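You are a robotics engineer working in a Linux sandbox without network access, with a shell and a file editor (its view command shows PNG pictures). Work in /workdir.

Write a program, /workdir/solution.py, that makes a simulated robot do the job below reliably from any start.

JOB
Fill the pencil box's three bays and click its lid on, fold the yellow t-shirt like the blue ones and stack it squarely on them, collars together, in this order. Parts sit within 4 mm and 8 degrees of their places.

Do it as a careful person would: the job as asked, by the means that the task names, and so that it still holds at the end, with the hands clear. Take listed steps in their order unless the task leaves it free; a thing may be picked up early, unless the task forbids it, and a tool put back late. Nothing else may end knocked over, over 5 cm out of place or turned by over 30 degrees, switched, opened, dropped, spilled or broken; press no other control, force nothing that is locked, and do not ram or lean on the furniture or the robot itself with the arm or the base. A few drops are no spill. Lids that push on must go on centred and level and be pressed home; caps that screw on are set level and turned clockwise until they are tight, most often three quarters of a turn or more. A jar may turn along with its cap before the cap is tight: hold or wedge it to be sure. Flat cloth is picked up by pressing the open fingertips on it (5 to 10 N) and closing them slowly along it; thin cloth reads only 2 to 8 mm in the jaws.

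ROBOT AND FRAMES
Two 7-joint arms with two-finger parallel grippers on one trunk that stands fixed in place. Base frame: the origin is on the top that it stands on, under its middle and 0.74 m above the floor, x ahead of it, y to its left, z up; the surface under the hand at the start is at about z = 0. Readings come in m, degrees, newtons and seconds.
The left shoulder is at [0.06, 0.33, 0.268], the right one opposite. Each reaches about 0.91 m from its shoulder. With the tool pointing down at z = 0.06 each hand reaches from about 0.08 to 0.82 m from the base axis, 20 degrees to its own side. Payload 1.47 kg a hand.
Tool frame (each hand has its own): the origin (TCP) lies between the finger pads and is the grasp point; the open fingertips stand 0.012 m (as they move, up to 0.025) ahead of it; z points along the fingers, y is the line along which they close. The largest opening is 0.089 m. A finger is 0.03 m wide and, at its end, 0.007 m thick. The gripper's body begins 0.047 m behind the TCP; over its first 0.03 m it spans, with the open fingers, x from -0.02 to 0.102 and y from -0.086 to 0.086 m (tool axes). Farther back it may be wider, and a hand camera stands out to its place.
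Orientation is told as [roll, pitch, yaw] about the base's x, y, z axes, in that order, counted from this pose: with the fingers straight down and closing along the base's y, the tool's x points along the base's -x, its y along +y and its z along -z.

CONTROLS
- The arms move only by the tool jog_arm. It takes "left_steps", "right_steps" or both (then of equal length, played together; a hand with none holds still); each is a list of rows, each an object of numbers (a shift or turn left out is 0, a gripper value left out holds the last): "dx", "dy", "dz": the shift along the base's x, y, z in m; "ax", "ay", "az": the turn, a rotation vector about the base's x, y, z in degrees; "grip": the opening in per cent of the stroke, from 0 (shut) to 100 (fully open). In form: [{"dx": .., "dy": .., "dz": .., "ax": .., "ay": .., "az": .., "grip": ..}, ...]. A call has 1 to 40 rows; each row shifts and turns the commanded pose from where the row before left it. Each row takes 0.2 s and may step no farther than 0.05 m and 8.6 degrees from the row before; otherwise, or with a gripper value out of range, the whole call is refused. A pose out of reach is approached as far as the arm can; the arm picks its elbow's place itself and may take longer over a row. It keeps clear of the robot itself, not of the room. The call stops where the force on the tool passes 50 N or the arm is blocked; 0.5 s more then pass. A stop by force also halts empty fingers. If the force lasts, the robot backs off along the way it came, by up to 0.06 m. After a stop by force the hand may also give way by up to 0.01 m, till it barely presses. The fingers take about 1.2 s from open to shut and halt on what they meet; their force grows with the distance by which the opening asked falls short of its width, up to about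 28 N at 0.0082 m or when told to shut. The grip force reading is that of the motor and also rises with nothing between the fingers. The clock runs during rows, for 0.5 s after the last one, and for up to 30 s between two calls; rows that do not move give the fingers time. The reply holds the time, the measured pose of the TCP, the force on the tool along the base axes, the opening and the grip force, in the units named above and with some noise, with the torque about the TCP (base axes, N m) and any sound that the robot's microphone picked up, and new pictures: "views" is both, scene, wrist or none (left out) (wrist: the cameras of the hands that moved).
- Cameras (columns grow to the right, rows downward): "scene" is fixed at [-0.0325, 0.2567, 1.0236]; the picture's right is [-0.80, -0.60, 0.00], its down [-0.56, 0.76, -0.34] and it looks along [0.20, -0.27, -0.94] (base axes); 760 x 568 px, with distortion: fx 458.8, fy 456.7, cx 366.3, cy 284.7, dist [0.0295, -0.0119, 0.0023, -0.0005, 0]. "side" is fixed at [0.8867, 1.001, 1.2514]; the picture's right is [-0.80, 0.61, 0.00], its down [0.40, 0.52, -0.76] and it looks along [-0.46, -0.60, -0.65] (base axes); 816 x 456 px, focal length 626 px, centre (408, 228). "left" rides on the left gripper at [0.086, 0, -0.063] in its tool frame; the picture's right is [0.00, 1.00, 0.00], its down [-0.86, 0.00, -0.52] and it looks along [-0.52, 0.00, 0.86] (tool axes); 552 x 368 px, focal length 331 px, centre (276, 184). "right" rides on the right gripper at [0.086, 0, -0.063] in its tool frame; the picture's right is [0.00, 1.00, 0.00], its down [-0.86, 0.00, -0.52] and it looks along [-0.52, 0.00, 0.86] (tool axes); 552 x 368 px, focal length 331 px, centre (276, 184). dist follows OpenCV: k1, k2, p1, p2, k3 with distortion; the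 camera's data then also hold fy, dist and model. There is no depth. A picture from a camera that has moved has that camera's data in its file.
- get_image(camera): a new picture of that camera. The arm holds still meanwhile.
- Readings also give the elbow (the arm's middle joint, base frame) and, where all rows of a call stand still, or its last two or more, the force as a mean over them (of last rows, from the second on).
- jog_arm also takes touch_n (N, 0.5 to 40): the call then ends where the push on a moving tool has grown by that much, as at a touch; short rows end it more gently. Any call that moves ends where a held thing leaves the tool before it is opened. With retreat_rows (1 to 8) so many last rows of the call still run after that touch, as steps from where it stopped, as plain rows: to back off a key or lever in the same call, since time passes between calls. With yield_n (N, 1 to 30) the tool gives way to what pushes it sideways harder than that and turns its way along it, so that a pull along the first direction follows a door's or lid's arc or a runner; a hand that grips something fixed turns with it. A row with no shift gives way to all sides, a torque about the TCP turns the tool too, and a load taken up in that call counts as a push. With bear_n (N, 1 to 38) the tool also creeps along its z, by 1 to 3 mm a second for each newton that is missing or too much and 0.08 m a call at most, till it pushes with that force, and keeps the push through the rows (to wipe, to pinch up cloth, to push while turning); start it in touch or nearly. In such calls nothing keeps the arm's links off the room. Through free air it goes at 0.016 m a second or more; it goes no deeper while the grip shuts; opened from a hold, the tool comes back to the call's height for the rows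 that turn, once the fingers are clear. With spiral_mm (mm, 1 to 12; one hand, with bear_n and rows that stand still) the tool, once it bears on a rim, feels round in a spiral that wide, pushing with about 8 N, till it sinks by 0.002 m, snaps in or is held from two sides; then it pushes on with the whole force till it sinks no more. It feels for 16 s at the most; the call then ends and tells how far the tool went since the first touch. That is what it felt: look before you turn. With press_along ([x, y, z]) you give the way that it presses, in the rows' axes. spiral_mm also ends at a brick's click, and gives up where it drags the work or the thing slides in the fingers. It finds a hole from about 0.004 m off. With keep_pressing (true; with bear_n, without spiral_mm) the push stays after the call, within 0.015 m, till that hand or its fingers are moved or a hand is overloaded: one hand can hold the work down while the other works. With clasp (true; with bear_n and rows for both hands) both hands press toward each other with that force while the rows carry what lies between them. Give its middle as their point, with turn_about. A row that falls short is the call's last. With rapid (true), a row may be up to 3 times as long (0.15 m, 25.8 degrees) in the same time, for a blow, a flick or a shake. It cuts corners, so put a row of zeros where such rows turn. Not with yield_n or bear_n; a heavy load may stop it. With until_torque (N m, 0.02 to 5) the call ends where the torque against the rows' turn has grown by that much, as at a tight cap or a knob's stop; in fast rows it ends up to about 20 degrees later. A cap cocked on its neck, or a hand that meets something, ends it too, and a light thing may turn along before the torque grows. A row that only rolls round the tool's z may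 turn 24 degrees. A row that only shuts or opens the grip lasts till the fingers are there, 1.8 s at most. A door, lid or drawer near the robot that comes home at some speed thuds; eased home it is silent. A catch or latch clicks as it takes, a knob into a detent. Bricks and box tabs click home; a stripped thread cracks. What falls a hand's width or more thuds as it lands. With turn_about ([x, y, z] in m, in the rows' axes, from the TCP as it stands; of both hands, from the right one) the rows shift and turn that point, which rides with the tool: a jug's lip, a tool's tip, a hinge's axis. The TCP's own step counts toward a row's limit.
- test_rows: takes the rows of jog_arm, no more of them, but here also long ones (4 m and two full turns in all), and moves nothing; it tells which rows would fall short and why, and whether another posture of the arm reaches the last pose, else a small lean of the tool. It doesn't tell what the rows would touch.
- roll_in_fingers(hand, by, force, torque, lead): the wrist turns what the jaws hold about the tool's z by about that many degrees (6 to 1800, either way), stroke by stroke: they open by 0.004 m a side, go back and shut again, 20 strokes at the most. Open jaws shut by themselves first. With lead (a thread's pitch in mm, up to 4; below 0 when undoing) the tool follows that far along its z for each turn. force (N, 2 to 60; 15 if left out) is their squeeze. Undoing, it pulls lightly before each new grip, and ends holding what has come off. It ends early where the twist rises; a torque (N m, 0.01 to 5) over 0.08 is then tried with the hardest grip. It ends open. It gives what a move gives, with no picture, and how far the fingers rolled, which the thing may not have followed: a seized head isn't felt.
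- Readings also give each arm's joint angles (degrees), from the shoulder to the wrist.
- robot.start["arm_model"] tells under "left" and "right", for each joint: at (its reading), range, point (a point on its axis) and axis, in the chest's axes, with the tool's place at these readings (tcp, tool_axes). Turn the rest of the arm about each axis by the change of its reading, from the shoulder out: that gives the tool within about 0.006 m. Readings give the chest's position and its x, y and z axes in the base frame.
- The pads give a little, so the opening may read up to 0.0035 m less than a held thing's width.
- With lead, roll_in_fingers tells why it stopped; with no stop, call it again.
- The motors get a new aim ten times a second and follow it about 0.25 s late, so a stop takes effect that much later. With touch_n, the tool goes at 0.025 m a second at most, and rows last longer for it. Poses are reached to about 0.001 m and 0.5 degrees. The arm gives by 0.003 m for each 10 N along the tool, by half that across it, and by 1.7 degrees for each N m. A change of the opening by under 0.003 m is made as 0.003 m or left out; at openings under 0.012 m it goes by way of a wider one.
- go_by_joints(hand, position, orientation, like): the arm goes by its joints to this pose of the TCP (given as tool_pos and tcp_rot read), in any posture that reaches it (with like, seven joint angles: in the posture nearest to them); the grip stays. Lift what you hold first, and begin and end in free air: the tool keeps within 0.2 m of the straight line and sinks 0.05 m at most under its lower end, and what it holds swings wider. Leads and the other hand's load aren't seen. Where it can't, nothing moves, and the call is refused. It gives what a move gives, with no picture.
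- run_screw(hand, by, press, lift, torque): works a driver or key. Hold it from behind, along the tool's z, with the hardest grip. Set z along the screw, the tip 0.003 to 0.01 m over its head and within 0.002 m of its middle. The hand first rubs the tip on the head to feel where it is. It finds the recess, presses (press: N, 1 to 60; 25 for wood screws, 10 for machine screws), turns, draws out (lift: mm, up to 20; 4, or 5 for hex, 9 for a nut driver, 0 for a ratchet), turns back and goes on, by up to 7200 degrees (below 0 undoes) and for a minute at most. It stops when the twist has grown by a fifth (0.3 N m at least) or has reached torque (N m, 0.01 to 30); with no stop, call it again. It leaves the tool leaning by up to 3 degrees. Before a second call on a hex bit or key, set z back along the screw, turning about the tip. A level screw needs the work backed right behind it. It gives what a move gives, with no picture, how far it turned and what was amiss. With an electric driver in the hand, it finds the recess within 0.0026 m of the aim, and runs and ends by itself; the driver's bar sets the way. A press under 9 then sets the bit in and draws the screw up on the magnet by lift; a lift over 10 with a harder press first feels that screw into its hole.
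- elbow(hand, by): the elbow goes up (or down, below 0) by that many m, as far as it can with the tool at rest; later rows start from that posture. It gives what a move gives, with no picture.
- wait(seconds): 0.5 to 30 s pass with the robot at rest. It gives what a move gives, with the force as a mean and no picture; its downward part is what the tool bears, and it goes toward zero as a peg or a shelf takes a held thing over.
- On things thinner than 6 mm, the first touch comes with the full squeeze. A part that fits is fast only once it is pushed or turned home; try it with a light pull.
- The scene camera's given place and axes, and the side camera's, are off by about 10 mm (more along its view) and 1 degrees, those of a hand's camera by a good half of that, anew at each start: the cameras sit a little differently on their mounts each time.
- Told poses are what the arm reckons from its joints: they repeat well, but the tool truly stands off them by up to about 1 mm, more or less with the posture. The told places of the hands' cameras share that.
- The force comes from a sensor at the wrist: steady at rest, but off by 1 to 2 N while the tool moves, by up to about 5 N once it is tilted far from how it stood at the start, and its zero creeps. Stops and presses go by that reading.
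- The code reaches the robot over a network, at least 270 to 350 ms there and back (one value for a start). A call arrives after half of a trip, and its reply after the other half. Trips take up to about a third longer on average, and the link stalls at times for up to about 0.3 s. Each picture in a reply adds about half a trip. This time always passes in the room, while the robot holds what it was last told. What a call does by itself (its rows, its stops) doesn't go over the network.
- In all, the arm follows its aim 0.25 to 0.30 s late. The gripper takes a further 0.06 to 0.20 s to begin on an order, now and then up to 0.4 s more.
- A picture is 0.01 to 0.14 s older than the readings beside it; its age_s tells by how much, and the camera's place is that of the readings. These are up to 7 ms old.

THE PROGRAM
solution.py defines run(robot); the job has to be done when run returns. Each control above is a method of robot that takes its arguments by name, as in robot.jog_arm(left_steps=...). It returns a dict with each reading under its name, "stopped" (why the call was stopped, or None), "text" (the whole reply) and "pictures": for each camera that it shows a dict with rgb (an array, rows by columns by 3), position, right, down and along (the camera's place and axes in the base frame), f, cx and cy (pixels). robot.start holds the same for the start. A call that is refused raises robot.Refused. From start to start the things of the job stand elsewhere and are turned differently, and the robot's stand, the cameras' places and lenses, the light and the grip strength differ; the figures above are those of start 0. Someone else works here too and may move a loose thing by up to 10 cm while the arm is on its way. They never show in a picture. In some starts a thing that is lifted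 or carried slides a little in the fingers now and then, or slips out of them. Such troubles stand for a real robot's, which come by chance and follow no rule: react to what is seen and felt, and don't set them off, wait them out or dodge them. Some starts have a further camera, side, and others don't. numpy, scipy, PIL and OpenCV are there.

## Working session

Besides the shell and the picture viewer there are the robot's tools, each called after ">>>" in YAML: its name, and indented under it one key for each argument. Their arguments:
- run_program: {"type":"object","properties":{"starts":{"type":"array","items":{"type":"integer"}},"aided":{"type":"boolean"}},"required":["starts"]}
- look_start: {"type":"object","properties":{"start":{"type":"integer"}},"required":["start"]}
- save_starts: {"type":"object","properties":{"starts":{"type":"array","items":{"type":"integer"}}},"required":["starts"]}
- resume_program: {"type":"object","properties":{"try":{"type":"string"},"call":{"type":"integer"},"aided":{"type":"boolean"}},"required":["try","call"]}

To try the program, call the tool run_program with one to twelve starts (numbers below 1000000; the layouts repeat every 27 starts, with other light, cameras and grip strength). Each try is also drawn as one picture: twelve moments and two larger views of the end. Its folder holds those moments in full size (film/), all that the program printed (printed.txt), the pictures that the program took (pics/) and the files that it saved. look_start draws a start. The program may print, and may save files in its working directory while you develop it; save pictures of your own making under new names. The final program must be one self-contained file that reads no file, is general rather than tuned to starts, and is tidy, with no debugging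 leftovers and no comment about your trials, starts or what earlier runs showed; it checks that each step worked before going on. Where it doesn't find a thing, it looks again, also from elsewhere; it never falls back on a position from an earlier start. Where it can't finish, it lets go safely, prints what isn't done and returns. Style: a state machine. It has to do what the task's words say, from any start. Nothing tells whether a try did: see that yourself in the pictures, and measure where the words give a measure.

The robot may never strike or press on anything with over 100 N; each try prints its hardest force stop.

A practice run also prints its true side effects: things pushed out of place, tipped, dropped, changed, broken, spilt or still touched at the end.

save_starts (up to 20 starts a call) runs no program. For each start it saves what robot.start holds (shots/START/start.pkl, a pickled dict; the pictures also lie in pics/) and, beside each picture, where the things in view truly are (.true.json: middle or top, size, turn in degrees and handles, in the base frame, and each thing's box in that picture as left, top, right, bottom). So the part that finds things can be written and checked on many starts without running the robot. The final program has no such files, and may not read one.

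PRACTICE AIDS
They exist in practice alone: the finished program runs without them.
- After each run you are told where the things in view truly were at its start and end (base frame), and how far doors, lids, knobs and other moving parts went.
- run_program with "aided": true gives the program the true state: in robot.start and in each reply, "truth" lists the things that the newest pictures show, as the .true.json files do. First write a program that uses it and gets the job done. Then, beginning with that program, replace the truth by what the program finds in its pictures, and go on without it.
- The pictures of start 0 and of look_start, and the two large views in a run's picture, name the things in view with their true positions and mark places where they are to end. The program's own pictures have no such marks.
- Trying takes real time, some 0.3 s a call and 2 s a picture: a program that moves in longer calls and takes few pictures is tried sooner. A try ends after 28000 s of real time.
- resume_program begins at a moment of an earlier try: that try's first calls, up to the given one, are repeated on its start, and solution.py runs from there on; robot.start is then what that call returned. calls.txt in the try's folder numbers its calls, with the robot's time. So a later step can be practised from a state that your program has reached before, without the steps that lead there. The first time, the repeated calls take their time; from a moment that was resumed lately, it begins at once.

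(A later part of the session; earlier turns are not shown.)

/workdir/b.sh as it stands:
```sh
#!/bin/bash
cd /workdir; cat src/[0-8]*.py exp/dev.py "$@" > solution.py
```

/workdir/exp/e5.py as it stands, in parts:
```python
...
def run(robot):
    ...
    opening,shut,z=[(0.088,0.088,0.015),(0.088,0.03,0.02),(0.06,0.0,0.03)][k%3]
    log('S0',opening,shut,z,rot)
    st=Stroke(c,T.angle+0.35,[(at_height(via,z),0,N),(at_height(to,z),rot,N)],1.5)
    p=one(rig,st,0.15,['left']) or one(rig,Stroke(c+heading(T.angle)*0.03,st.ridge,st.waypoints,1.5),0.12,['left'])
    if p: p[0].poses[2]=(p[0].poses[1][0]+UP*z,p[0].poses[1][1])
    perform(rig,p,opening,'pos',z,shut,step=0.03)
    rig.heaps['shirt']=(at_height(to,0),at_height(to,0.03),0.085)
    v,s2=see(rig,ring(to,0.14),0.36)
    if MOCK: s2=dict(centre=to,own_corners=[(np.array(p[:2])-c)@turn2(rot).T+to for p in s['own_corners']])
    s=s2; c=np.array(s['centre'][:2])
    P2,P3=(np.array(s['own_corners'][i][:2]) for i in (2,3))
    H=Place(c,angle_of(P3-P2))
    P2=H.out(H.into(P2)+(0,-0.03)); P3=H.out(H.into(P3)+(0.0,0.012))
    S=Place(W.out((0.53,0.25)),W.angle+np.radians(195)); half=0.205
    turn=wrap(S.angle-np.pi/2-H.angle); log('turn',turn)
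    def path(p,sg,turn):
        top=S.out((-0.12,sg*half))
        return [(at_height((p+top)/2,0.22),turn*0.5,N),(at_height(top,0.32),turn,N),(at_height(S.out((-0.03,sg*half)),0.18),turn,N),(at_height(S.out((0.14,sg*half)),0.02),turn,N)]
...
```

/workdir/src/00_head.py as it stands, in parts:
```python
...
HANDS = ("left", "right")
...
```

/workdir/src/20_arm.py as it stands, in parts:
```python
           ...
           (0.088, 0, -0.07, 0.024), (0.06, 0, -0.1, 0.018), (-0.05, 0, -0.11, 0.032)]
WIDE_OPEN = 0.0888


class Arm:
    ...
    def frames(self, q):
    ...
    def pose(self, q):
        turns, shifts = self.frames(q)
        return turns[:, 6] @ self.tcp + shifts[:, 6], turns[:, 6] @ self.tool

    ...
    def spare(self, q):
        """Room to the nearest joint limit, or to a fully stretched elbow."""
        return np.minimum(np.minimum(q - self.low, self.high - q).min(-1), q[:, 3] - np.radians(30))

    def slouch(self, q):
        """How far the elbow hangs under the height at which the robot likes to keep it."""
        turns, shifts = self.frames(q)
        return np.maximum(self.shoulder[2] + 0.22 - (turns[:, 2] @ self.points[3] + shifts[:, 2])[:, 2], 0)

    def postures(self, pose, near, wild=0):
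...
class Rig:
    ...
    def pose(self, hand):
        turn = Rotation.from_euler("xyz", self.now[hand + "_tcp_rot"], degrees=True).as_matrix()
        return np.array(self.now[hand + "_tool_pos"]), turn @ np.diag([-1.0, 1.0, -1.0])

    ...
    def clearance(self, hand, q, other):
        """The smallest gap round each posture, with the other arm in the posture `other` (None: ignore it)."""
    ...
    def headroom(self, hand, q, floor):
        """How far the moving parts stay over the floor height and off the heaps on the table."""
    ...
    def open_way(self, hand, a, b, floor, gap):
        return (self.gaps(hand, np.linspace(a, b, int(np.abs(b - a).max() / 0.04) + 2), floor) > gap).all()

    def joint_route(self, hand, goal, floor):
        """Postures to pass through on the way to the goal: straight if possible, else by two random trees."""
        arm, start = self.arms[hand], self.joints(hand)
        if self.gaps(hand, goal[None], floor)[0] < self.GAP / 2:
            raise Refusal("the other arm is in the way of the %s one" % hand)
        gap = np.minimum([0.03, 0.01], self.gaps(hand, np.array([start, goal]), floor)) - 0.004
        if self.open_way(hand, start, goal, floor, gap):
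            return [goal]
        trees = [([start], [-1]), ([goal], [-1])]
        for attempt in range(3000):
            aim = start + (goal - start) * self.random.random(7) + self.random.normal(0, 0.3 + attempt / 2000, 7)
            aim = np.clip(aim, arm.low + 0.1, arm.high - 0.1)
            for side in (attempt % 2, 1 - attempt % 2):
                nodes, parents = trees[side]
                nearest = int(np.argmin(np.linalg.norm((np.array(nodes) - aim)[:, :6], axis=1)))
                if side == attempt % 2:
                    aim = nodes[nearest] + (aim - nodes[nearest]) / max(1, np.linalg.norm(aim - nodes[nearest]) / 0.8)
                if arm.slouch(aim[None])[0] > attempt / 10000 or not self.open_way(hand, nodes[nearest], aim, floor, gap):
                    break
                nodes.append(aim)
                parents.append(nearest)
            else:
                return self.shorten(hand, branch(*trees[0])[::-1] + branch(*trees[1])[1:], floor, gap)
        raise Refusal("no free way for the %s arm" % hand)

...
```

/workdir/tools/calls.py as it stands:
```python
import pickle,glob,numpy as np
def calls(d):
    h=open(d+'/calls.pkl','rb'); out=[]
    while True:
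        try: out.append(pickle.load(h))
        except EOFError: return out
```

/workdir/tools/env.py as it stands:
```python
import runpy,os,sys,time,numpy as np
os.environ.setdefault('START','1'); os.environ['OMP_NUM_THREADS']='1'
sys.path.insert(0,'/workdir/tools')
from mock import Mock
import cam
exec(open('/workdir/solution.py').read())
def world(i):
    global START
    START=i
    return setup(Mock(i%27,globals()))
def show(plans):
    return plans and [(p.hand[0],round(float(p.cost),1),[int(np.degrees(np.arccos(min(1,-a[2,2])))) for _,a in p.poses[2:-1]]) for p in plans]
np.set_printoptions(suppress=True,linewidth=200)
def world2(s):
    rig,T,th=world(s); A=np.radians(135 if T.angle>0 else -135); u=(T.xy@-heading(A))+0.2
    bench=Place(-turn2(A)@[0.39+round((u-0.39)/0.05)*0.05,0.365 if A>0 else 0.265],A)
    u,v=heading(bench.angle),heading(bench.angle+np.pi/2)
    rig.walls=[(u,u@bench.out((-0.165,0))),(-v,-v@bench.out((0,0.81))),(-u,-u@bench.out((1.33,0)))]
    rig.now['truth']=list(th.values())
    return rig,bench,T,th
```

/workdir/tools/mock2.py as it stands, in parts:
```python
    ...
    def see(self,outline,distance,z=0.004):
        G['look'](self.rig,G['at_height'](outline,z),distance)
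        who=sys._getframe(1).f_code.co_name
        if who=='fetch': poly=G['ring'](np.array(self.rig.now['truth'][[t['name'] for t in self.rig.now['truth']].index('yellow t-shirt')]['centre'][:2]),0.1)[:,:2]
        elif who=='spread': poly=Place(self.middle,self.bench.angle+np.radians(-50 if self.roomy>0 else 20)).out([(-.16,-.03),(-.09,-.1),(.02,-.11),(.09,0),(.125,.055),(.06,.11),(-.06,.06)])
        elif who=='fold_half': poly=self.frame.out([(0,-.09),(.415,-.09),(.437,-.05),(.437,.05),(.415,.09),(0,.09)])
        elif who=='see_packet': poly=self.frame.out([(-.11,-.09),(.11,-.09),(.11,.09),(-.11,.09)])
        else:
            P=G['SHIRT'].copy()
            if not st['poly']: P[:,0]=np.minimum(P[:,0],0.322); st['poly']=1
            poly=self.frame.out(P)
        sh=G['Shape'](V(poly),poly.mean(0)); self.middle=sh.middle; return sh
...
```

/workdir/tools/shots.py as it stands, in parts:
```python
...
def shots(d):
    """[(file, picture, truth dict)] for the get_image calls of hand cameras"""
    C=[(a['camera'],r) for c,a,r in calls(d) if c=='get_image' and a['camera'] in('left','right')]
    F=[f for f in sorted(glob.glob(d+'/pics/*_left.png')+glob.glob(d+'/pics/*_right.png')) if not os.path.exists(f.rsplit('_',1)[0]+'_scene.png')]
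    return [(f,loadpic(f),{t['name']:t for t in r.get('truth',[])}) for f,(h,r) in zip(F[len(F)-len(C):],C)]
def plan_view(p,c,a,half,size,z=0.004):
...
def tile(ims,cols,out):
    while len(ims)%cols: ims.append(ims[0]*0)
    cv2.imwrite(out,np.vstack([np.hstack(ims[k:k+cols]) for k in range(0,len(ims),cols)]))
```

```bash
cd /workdir; cat > /tmp/k.py <<'E'
exec(open('/workdir/tools/env.py').read())
from calls import calls
import glob
rig,bench,T,th=world2(0); D=[]
for d in sorted(glob.glob('runs/*/calls.pkl')):
    for c,a,r in calls(d[:-10]):
        if c=='go_by_joints' and 'like' in a:
            h=a['hand']; arm=rig.arms[h]; q=np.radians([a['like'],r[h+'_joint angles']])
            t,s=arm.frames(q); el=(t[:,2]@arm.points[3]+s[:,2]); wr=(t[:,4]@arm.points[4]+s[:,4])-arm.shoulder
            D.append([np.degrees(np.abs(q[0]-q[1]).max()),el[0,2]-0.268,el[1,2]-0.268,np.hypot(*wr[0,:2]),wr[0,2],np.degrees(arm.spare(q)[0]),*np.degrees(q[0]),*np.degrees(q[1]-q[0])])
D=np.array(D); np.save('/tmp/D.npy',D); print(len(D),np.percentile(D[:,0],[50,90,95,99]))
for r in D[np.argsort(-D[:,0])[:32]]: print(r[:6].round(3),r[6:13].round(),r[13:].round())
for lo,hi in ((0,.15),(.15,.2),(.2,.22),(.22,.24),(.24,.26),(.26,.28),(.28,.3)):
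    m=(D[:,1]>=lo)&(D[:,1]<hi); print(lo,hi,m.sum(),np.percentile(D[m,0],[50,90,100]).round(1) if m.any() else '')
E
python3 /tmp/k.py
```

```text
1585 [ 1.62936695  5.07079499  7.59468647 70.08343417]
[243.008   0.144   0.146   0.198  -0.139  20.841] [-33.  53.  45. 160.  91. 135.  89.] [ -20. -107.   86.    0. -178.  -10. -243.]
[192.83    0.214   0.272   0.051   0.458  37.428] [138. -54.  -4. 113. -32. 101. -19.] [ -95.   21.   26.  -27. -131. -193.  127.]
[180.124   0.212   0.287   0.081   0.412  58.177] [107. -55.  -2. 123.  39.  91. -96.] [  -4.   29.    1.  -24. -178. -180.  174.]
[174.149   0.211   0.276   0.055   0.442  48.573] [126. -55.  -1. 117.  -5.  82. -55.] [ -70.   24.   21.  -30. -141. -174.  143.]
[160.743   0.037   0.267   0.369   0.335  24.594] [ 54. -91.  32. 103.  36.  70. -34.] [-114.  123. -161.   -2.  -92.   14.   60.]
[159.414   0.188   0.283   0.09    0.49   55.052] [ 68. -61.   9. 103.  -2.  66. -52.] [ -51.   33.   -3.  -57. -134. -159.  159.]
[138.703   0.055   0.296   0.351   0.346  28.194] [ 67. -88.  34. 104.   4.  29. -74.] [   1.  101.  117.   -3. -139.   86.   31.]
[135.785   0.096   0.263   0.125   0.293  35.57 ] [110. -80. -23. 145.  -2.  57. -78.] [ -36.   43.    1.  -26. -136. -127.  134.]
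[119.711   0.23    0.259   0.142   0.357  50.288] [ 69. -49.   6. 131.  34.  46.  -2.] [  85.   11.  -35.  -33.  102. -106. -120.]
[117.405   0.204   0.291   0.313   0.353  63.222] [ 95. -53.  51. 110.  27.  34. -11.] [-73.  74. 117.  -4. -96.  23.  59.]
[108.146   0.146   0.252   0.184   0.489  45.163] [ 57. -71.   1.  96.  29.  78.  15.] [-108.   30.  -29.   -2.  104.   79.  -11.]
[102.657   0.063   0.24    0.099   0.322  28.309] [ 24. -88.  14. 141.  27.  25. -53.] [  78.   42.    4.  -25.   69. -103.  -98.]
[95.328  0.065  0.212  0.181  0.36  29.079] [ 50. -87.  19. 127.  25.  75. -23.] [ 95.  32.  -7.  -4. -77.  23.  67.]
[84.918  0.137  0.274  0.292  0.475 43.639] [ 21. -72.  16.  85.  29.  98.  22.] [ 85.  42.  21.  -3. -79.  13.  56.]
[78.731  0.167  0.216  0.099  0.475 50.075] [112. -66.  -8. 106.  87.  -5. -61.] [-79.  13.  -3.   6.  33.  61.  22.]
[70.34   0.136  0.183  0.087  0.375 43.32 ] [ 72. -73.  14. 131.  -6.  73. -22.] [ 70.  11. -11.  -5. -45.  30.  44.]
[70.035  0.227  0.269  0.194  0.308 45.821] [106. -49. -25. 135. -67.   7. -15.] [-39.  14.  19. -18. -54. -32.  70.]
[67.482  0.163  0.23   0.192  0.467 49.679] [ 70. -66.  21. 101.  27.  51.  -5.] [ 51.  18.  -0.  -1. -67.   5.  42.]
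[67.446  0.154  0.274  0.259  0.444 48.487] [  35.  -68.   30.   98.  120.   -7. -122.] [ 67.  37.   4.   1. -59. -55.   1.]
[65.571  0.037  0.26   0.368  0.325 24.82 ] [ 32. -91.  35. 105. 111.   5. -86.] [ 48.  60.  34.  -4. -51. -66. -16.]
[65.33   0.254  0.228  0.138  0.455 46.986] [105. -41.   6. 109. -62. -48. -38.] [-65.  -8.  10.  -8.  21. -34.  37.]
[63.735  0.248  0.239  0.169  0.549 48.497] [ 55. -42.  26.  78. -75.  -2.  35.] [-45.  -4. -17. -24. -13. -33.  64.]
[60.954  0.197  0.293  0.463  0.29  58.593] [ -0.  49.  98.  89. -15. -15.  22.] [ 18. -31.  61. -27.  22.  41. -24.]
[51.073  0.216  0.228  0.044  0.527 51.92 ] [105. -54.  -0.  94.  32. 126.  17.] [-51.   4.  -2.  -6.  14.  21. -33.]
[47.835  0.131  0.266  0.407  0.353 47.381] [ 10.  70. 128.  91.  25.  80. -74.] [-24. -43. -28.  -5.  48.  33. -23.]
[45.49   0.191  0.27   0.183  0.086 13.27 ] [-27.  56. 127. 168.  93.  94.   1.] [-45. -21.  39.   2.  16.  35.   6.]
[42.435  0.157  0.202  0.239  0.503 47.901] [ 78. -68. -10.  85.  18.  73.  60.] [-37.  12. -18.  -4.  42.  21. -21.]
[41.84   0.234  0.242  0.045  0.51  27.718] [147. -48.  -5.  99. -20. -17.   8.] [ -8.   3.  -6.  -7. -35.  -3.  42.]
[38.149  0.227  0.261  0.181  0.547 47.977] [ 81. -50.  22.  78.  35. 118.  46.] [ 38.  12.   2.   2. -26. -10.  22.]
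[32.39   0.199  0.244  0.178  0.302 22.11 ] [ -9.  57. 153. 138.  33.  86. -74.] [ -0. -18. -32. -29.  27.  25. -24.]
[31.812  0.154  0.244  0.268  0.315 36.912] [138. -66.  44. 124.  -1.  79. -23.] [ 32.  23.  -9.  -2. -27.   9.  26.]
[27.771  0.169  0.255  0.321  0.389 53.935] [ 80. -62.  46. 101. -40.  94. -62.] [ 28.  26.   6.  -4. -25.  25.  16.]
0 0.15 33 [  1.7 130.3 243. ]
0.15 0.2 72 [  2.1  32.3 159.4]
0.2 0.22 76 [  2.1   7.4 192.8]
0.22 0.24 163 [  1.3   3.9 119.7]
0.24 0.26 214 [ 1.2  4.  65.3]
0.26 0.28 355 [1.2 3.9 5.8]
0.28 0.3 669 [ 2.   5.7 23.3]
```

```bash
cd /workdir; cat > /tmp/k2.py <<'E'
import numpy as np
np.set_printoptions(suppress=True,linewidth=200)
D=np.load('/tmp/D.npy'); n=len(D)
print([(int(i),int(D[i,0]),D[i,1].round(3),D[i,3].round(2)) for i in np.nonzero(D[:,0]>12)[0] if i>500])
for name,m in dict(a=(D[:,1]>=.22)&(D[:,3]>=.21),b=(D[:,1]>=.26)&(D[:,3]<.21),c=(D[:,1]<.26)&(D[:,3]<.21),c2=(D[:,1]<.26)&(D[:,3]<.21)&(D[:,4]<.28),d=(D[:,1]<.22)&(D[:,3]>=.21),d2=(D[:,1]<.22)&(D[:,3]>=.21)&(D[:,4]<.28),hi=(D[:,4]>=.28)&(D[:,1]<.26),hi2=(D[:,4]>=.28)&(D[:,1]>=.26)).items():
    print(name,m.sum(),np.percentile(D[m,0],[50,90,99,100]).round(1))
E
python3 /tmp/k2.py
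```

```text
[(526, 108, np.float64(0.146), np.float64(0.18)), (556, 42, np.float64(0.157), np.float64(0.24)), (562, 17, np.float64(0.294), np.float64(0.12)), (604, 41, np.float64(0.234), np.float64(0.05)), (620, 26, np.float64(0.192), np.float64(0.22)), (644, 14, np.float64(0.294), np.float64(0.37)), (663, 26, np.float64(0.109), np.float64(0.17)), (705, 45, np.float64(0.191), np.float64(0.18)), (706, 243, np.float64(0.144), np.float64(0.2)), (735, 18, np.float64(0.186), np.float64(0.33)), (761, 16, np.float64(0.184), np.float64(0.37)), (767, 27, np.float64(0.169), np.float64(0.32)), (1045, 17, np.float64(0.292), np.float64(0.34)), (1050, 19, np.float64(0.292), np.float64(0.34)), (1100, 23, np.float64(0.293), np.float64(0.35)), (1330, 16, np.float64(0.203), np.float64(0.21)), (1361, 51, np.float64(0.216), np.float64(0.04)), (1368, 17, np.float64(0.189), np.float64(0.34)), (1431, 192, np.float64(0.214), np.float64(0.05)), (1503, 180, np.float64(0.212), np.float64(0.08)), (1522, 174, np.float64(0.211), np.float64(0.06)), (1523, 65, np.float64(0.254), np.float64(0.14))]
a 1141 [ 1.6  4.8 10.2 23.3]
b 93 [ 1.7  5.2 10.  17.3]
c 255 [  1.7   6.  176.9 243. ]
c2 127 [  1.4   3.5  35.2 243. ]
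d 96 [  1.6  29.8 139.8 160.7]
d2 66 [ 1.2  2.9 19.1 22.8]
hi 223 [  1.7  50.4 171.2 192.8]
hi2 311 [ 1.9  5.   9.3 17.3]
```

```bash
cd /workdir; python3 - <<'E'
p='src/20_arm.py'; s=open(p).read()
s=s.replace('''        """How far the elbow hangs under the height at which the robot likes to keep it."""
        turns, shifts = self.frames(q)
        return np.maximum(self.shoulder[2] + 0.22 - (turns[:, 2] @ self.points[3] + shifts[:, 2])[:, 2], 0)
''','''        """How far the elbow hangs under the height at which the robot likes to keep it: higher with a raised wrist."""
        turns, shifts = self.frames(q)
        elbow, wrist = ((turns[:, j - 1] @ self.points[j] + shifts[:, j - 1] - self.shoulder)[:, 2] for j in (3, 4))
        return np.maximum(np.interp(wrist, [0.24, 0.3], [0.22, 0.262]) - elbow, 0)
''')
s=s.replace('''            aim = np.clip(aim, arm.low + 0.1, arm.high - 0.1)
''','''            if attempt % 4 < 2:
                aim[1:6] = self.random.normal(TUCKED, 0.06)
            aim = np.clip(aim, arm.low + 0.1, arm.high - 0.1)
''')
s=s.replace("arm.slouch(aim[None])[0] > attempt / 10000 or not self.open_way(hand, nodes[nearest], aim, floor, gap):","arm.slouch(aim[None])[0] > slouch or not self.open_way(hand, nodes[nearest], aim, floor, gap):")
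s=s.replace('''        trees = [([start], [-1]), ([goal], [-1])]
        for attempt in range(3000):
''','''        trees = [([start], [-1]), ([goal], [-1])]
        for attempt in range(3000):
            slouch = arm.slouch(np.array([start, goal])).max() * (attempt > 500)
''')
s=s.replace("WIDE_OPEN = 0.0888\n","WIDE_OPEN = 0.0888\nTUCKED = np.radians([-36, 0, 143, 0, 73])  # the five middle joints of an arm that is drawn in\n")
open(p,'w').write(s)
E
./b.sh exp/c1.py; cat > /tmp/k.py <<'E'
exec(open('/workdir/tools/env.py').read())
from calls import calls
import glob
for d in sorted(glob.glob('runs/017*/calls.pkl')):
    s=int(d.split('start')[1].split('/')[0]); rig,bench,T,th=world2(s); C=calls(d[:-10]); k=0
    if s==0: print(rig.arms['right'].pose(np.r_[0,TUCKED,0][None])[0]-rig.arms['right'].shoulder*[1,1,0],rig.arms['right'].slouch(np.r_[0,TUCKED,0][None]))
    out=[]
    while k<len(C):
        c,a,r=C[k]
        if c=='go_by_joints':
            j=k
            while C[j+1][0]==c and C[j+1][1]['hand']==a['hand']: j+=1
            h=a['hand']; goal=np.radians(C[j][1]['like']); t=time.time()
            try: R=rig.joint_route(h,goal,0.06)
            except Setback as e: R=[goal]; out.append(str(e))
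            if j>k or len(R)>1 or rig.arms[h].slouch(np.array(R)).max()>0: out.append((h[0],j-k+1,len(R),rig.arms[h].slouch(np.array(R)).round(3).tolist(),round(time.time()-t,1)))
            k=j
        rig.now.update(C[k][2]); k+=1
    print(s,out)
E
python3 /tmp/k.py
```

```text
[[ 0.29641657 -0.00000766  0.26298122]] [0.]
0 ['no free way for the left arm', ('l', 3, 1, [0.0], 3.6), ('l', 3, 3, [0.0, 0.0, 0.026], 0.2), ('r', 2, 2, [0.0, 0.046], 0.0), ('r', 2, 3, [0.0, 0.0, 0.0], 0.0), ('r', 2, 2, [0.0, 0.032], 0.0), ('r', 5, 4, [0.0, 0.0, 0.0, 0.0], 0.1), ('l', 1, 1, [0.024], 0.0)]
1 [('l', 2, 1, [0.0], 0.0), ('l', 1, 1, [0.008], 0.0), ('r', 3, 5, [0.0, 0.0, 0.0, 0.0, 0.0], 1.0), ('r', 2, 2, [0.0, 0.0], 0.0)]
12 [('r', 3, 4, [0.005, 0.0, 0.0, 0.01], 1.5), ('r', 3, 4, [0.0, 0.0, 0.0, 0.0], 0.5), ('r', 1, 1, [0.005], 0.0), ('l', 2, 1, [0.0], 0.0), ('r', 1, 1, [0.037], 0.0)]
13 [('r', 2, 2, [0.0, 0.0], 0.3), ('r', 4, 4, [0.0, 0.0, 0.0, 0.0], 1.9), ('l', 3, 2, [0.0, 0.0], 0.0), ('r', 1, 1, [0.038], 0.0), ('r', 1, 1, [0.04], 0.0)]
2 [('l', 2, 1, [0.03], 0.0), ('r', 2, 2, [0.0, 0.0], 0.0), ('l', 3, 3, [0.0, 0.0, 0.0], 0.0), 'no free way for the right arm', ('r', 6, 1, [0.0], 2.8), ('r', 2, 2, [0.0, 0.0], 0.0)]
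26 [('l', 2, 1, [0.0], 0.0), ('r', 1, 1, [0.019], 0.0), ('l', 3, 2, [0.0, 0.0], 0.0), ('r', 1, 1, [0.037], 0.0)]
3 [('l', 4, 3, [0.0, 0.0, 0.0], 2.7), ('l', 3, 2, [0.0, 0.0], 0.4), 'no free way for the right arm', ('r', 3, 1, [0.0], 2.8), ('l', 1, 1, [0.024], 0.0)]
4 [('l', 2, 1, [0.0], 0.0), ('r', 2, 2, [0.0, 0.0], 0.0), 'no free way for the right arm', ('r', 4, 1, [0.0], 2.7), ('r', 2, 2, [0.0, 0.0], 0.0)]
5 [('l', 4, 2, [0.0, 0.0], 1.1), ('l', 3, 2, [0.0, 0.0], 0.0), ('r', 4, 4, [0.0, 0.0, 0.0, 0.0], 0.7), ('r', 2, 2, [0.0, 0.0], 0.0)]
6 [('l', 3, 3, [0.0, 0.0, 0.0], 1.2), ('l', 2, 2, [0.0, 0.0], 0.1), ('r', 6, 3, [0.0, 0.0, 0.0], 1.4), ('l', 1, 1, [0.024], 0.0), ('r', 1, 1, [0.009], 0.0)]
7 [('l', 2, 1, [0.03], 0.0), ('l', 1, 1, [0.006], 0.0), ('r', 1, 2, [0.0, 0.0], 0.0), ('r', 2, 2, [0.0, 0.0], 0.0), ('r', 4, 4, [0.0, 0.0, 0.0, 0.0], 1.4), ('r', 2, 2, [0.0, 0.0], 0.0), ('l', 2, 2, [0.0, 0.0], 0.0)]
8 [('l', 2, 1, [0.0], 0.0), ('l', 2, 2, [0.0, 0.0], 0.1), ('r', 2, 2, [0.0, 0.0], 0.8), 'no free way for the right arm', ('r', 8, 1, [0.0], 3.4), ('l', 1, 1, [0.024], 0.0), ('r', 1, 1, [0.057], 0.0), ('r', 4, 3, [0.014, 0.0, 0.028], 0.9)]
```

```bash
cd /workdir; cat > /tmp/k3.py <<'E'
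exec(open('/workdir/tools/env.py').read())
rig,bench,T,th=world2(2); rng=np.random.default_rng(0)
for h in HANDS:
  arm=rig.arms[h]; print(np.degrees(arm.low).round(),np.degrees(arm.high).round())
  N=1500; Q=np.zeros((N,7)); Q[:,1]=np.radians(rng.uniform(-55,-5,N)); Q[:,3]=np.radians(rng.uniform(40,175,N)); Q[:,5]=np.radians(rng.uniform(20,150,N))
  G=np.zeros((N,8))
  for k,j7 in enumerate(np.radians(np.arange(-157.5,180,45))):
    Q[:,6]=j7; g=np.ones(N)
    for j1 in np.radians(np.arange(-170,171,10)):
        Q[:,0]=j1; g=np.minimum(g,np.minimum(rig.clearance(h,Q,None),rig.headroom(h,Q,0.06)+0.02))
    G[:,k]=g
  ok=arm.slouch(Q)==0; Q[:,0]=0
  for key in (G.min(1),G.max(1)):
    for i in np.argsort(-key*ok)[:6]: print(h,np.degrees(Q[i,1:6]).round(),G[i].round(3),(arm.pose(Q[i:i+1])[0][0]-arm.shoulder*[1,1,0]).round(2))
E
python3 /tmp/k3.py
```

```text
[-175. -116. -175.   -3. -175.  -95. -175.] [175. 118. 175. 181. 175. 178. 175.]
left [-38.   0.  98.   0. 132.] [0.079 0.079 0.079 0.079 0.079 0.079 0.079 0.079] [ 0.14 -0.    0.51]
left [-36.   0.  99.   0. 150.] [0.075 0.075 0.075 0.075 0.075 0.075 0.075 0.075] [ 0.07 -0.    0.51]
left [-35.   0.  89.   0. 142.] [0.068 0.068 0.068 0.068 0.068 0.068 0.068 0.068] [ 0.11 -0.    0.55]
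left [-36.   0. 110.   0. 130.] [0.063 0.063 0.063 0.063 0.063 0.063 0.063 0.063] [ 0.15 -0.    0.45]
left [-37.   0. 120.   0. 147.] [0.063 0.063 0.063 0.063 0.063 0.063 0.063 0.063] [ 0.06 -0.    0.44]
left [-34.   0. 103.   0. 144.] [0.061 0.061 0.061 0.061 0.061 0.061 0.061 0.061] [ 0.1  -0.    0.49]
left [-38.   0.  98.   0. 132.] [0.079 0.079 0.079 0.079 0.079 0.079 0.079 0.079] [ 0.14 -0.    0.51]
left [-36.   0.  99.   0. 150.] [0.075 0.075 0.075 0.075 0.075 0.075 0.075 0.075] [ 0.07 -0.    0.51]
left [-35.   0.  89.   0. 142.] [0.068 0.068 0.068 0.068 0.068 0.068 0.068 0.068] [ 0.11 -0.    0.55]
left [-36.   0. 110.   0. 130.] [0.063 0.063 0.063 0.063 0.063 0.063 0.063 0.063] [ 0.15 -0.    0.45]
left [-37.   0. 120.   0. 147.] [0.063 0.063 0.063 0.063 0.063 0.063 0.063 0.063] [ 0.06 -0.    0.44]
left [-34.   0. 103.   0. 144.] [0.061 0.061 0.061 0.061 0.061 0.061 0.061 0.061] [ 0.1  -0.    0.49]
[-175. -116. -175.   -3. -175.  -95. -175.] [175. 118. 175. 181. 175. 178. 175.]
right [-32.   0.  76.   0. 145.] [0.026 0.026 0.026 0.026 0.026 0.026 0.026 0.026] [ 0.11 -0.    0.59]
right [-35.   0.  74.   0. 144.] [0.018 0.018 0.018 0.018 0.018 0.018 0.018 0.018] [ 0.09 -0.    0.6 ]
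right [-35.   0.  75.   0. 136.] [0.016 0.016 0.016 0.016 0.016 0.016 0.016 0.016] [ 0.13 -0.    0.61]
right [-31.   0.  71.   0. 142.] [0.012 0.012 0.012 0.012 0.012 0.012 0.012 0.012] [ 0.12 -0.    0.61]
right [-35.   0.  71.   0. 146.] [0.012 0.012 0.012 0.012 0.012 0.012 0.012 0.012] [ 0.08 -0.    0.61]
right [-38.   0.  80.   0. 134.] [0.009 0.009 0.009 0.009 0.009 0.009 0.009 0.009] [ 0.12 -0.    0.6 ]
right [-32.   0.  76.   0. 145.] [0.026 0.026 0.026 0.026 0.026 0.026 0.026 0.026] [ 0.11 -0.    0.59]
right [-35.   0.  74.   0. 144.] [0.018 0.018 0.018 0.018 0.018 0.018 0.018 0.018] [ 0.09 -0.    0.6 ]
right [-35.   0.  75.   0. 136.] [0.016 0.016 0.016 0.016 0.016 0.016 0.016 0.016] [ 0.13 -0.    0.61]
right [-30.   0.  74.   0. 132.] [ 0.013  0.009  0.009 -0.019 -0.019  0.009  0.009  0.013] [ 0.17 -0.    0.61]
right [-31.   0.  71.   0. 142.] [0.012 0.012 0.012 0.012 0.012 0.012 0.012 0.012] [ 0.12 -0.    0.61]
right [-35.   0.  71.   0. 146.] [0.012 0.012 0.012 0.012 0.012 0.012 0.012 0.012] [ 0.08 -0.    0.61]
```

```bash
cd /workdir; sed -i 's/np.radians(\[-36, 0, 143, 0, 73\])/np.radians([-32, 0, 100, 0, 125])/' src/20_arm.py; ./b.sh exp/c1.py; python3 /tmp/k.py
```

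```text
[[ 0.19624621 -0.00001656  0.48679759]] [0.]
0 [('l', 3, 3, [0.0, 0.0, 0.0], 0.5), ('l', 3, 2, [0.0, 0.026], 0.2), ('r', 2, 2, [0.0, 0.046], 0.0), ('r', 2, 2, [0.0, 0.0], 0.1), ('r', 2, 2, [0.0, 0.032], 0.0), ('r', 5, 2, [0.0, 0.0], 0.0), ('l', 1, 1, [0.024], 0.0)]
1 [('l', 2, 1, [0.0], 0.0), ('l', 1, 1, [0.008], 0.0), ('r', 3, 3, [0.0, 0.0, 0.0], 0.2), ('r', 2, 2, [0.0, 0.0], 0.0)]
12 [('r', 3, 3, [0.0, 0.0, 0.01], 0.0), ('r', 3, 3, [0.0, 0.0, 0.0], 0.0), ('r', 1, 1, [0.005], 0.0), ('l', 2, 1, [0.0], 0.0), ('r', 1, 1, [0.037], 0.0)]
13 [('r', 2, 2, [0.0, 0.0], 0.1), ('r', 4, 4, [0.0, 0.0, 0.0, 0.0], 0.1), ('l', 3, 2, [0.0, 0.0], 0.0), ('r', 1, 1, [0.038], 0.0), ('r', 1, 1, [0.04], 0.0)]
2 [('l', 2, 1, [0.03], 0.0), ('r', 2, 2, [0.0, 0.0], 0.0), ('l', 3, 2, [0.0, 0.0], 0.0), ('r', 6, 3, [0.0, 0.0, 0.0], 0.1), ('r', 2, 2, [0.0, 0.0], 0.0)]
26 [('l', 2, 1, [0.0], 0.0), ('r', 1, 1, [0.019], 0.0), ('l', 3, 3, [0.0, 0.0, 0.0], 0.0), ('r', 1, 1, [0.037], 0.0)]
3 [('l', 4, 2, [0.0, 0.0], 0.5), ('l', 3, 2, [0.0, 0.0], 0.0), ('r', 3, 4, [0.0, 0.0, 0.0, 0.0], 0.1), ('l', 1, 1, [0.024], 0.0)]
4 [('l', 2, 1, [0.0], 0.0), ('r', 2, 2, [0.0, 0.0], 0.0), ('r', 4, 3, [0.0, 0.0, 0.0], 0.0), ('r', 2, 2, [0.0, 0.0], 0.0)]
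5 [('l', 4, 3, [0.0, 0.0, 0.0], 0.0), ('l', 3, 2, [0.0, 0.0], 0.0), ('r', 4, 3, [0.0, 0.0, 0.0], 0.0), ('r', 2, 2, [0.0, 0.0], 0.0)]
6 [('l', 3, 2, [0.0, 0.0], 0.0), ('l', 2, 2, [0.0, 0.0], 0.0), ('r', 6, 5, [0.0, 0.0, 0.0, 0.0, 0.0], 0.1), ('l', 1, 1, [0.024], 0.0), ('r', 1, 1, [0.009], 0.0)]
7 [('l', 2, 1, [0.03], 0.0), ('l', 1, 1, [0.006], 0.0), ('r', 1, 2, [0.0, 0.0], 0.0), ('r', 2, 2, [0.0, 0.0], 0.0), ('r', 4, 5, [0.0, 0.0, 0.0, 0.0, 0.0], 0.1), ('r', 2, 2, [0.0, 0.0], 0.0), ('l', 2, 2, [0.0, 0.0], 0.0)]
8 [('l', 2, 1, [0.0], 0.0), ('l', 2, 2, [0.0, 0.0], 0.0), ('r', 2, 2, [0.0, 0.0], 0.1), ('r', 8, 3, [0.0, 0.0, 0.0], 1.8), ('l', 1, 1, [0.024], 0.0), ('r', 1, 1, [0.057], 0.0), ('r', 4, 3, [0.029, 0.0, 0.028], 1.3)]
```

```bash
cd /workdir; cat > /tmp/v.py <<'E'
import sys; sys.path.insert(0,'tools')
from shots import *
ims=[]
for s,n in ((1,'041'),(2,'050'),(4,'046'),(3,'049'),(6,'049'),(13,'051')):
    for f,p,t in shots(f'runs/017_start{s}'):
        if '/'+n in f:
            y=t['yellow t-shirt']; C=np.array(y['own_corners']); c=C.mean(0)[:2]; d=C[2]-C[3]
            im,px=plan_view(p,c,np.arctan2(d[1],d[0])+np.pi,0.29,600)
            for k,q in enumerate(list(C)+[y['neck']]): cv2.circle(im,px(q),3,(0,0,255),-1); cv2.putText(im,'%d %.3f'%(k,q[2]),px(q),0,.4,(255,0,0),1)
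            ims.append(im[90:510])
tile(ims,2,'view/a.png')
E
rm -f view/a.png; python3 /tmp/v.py; grep -n "def S1" -A14 exp/*.py | cut -c1-260 | head -50
```

```text
(no output)
```

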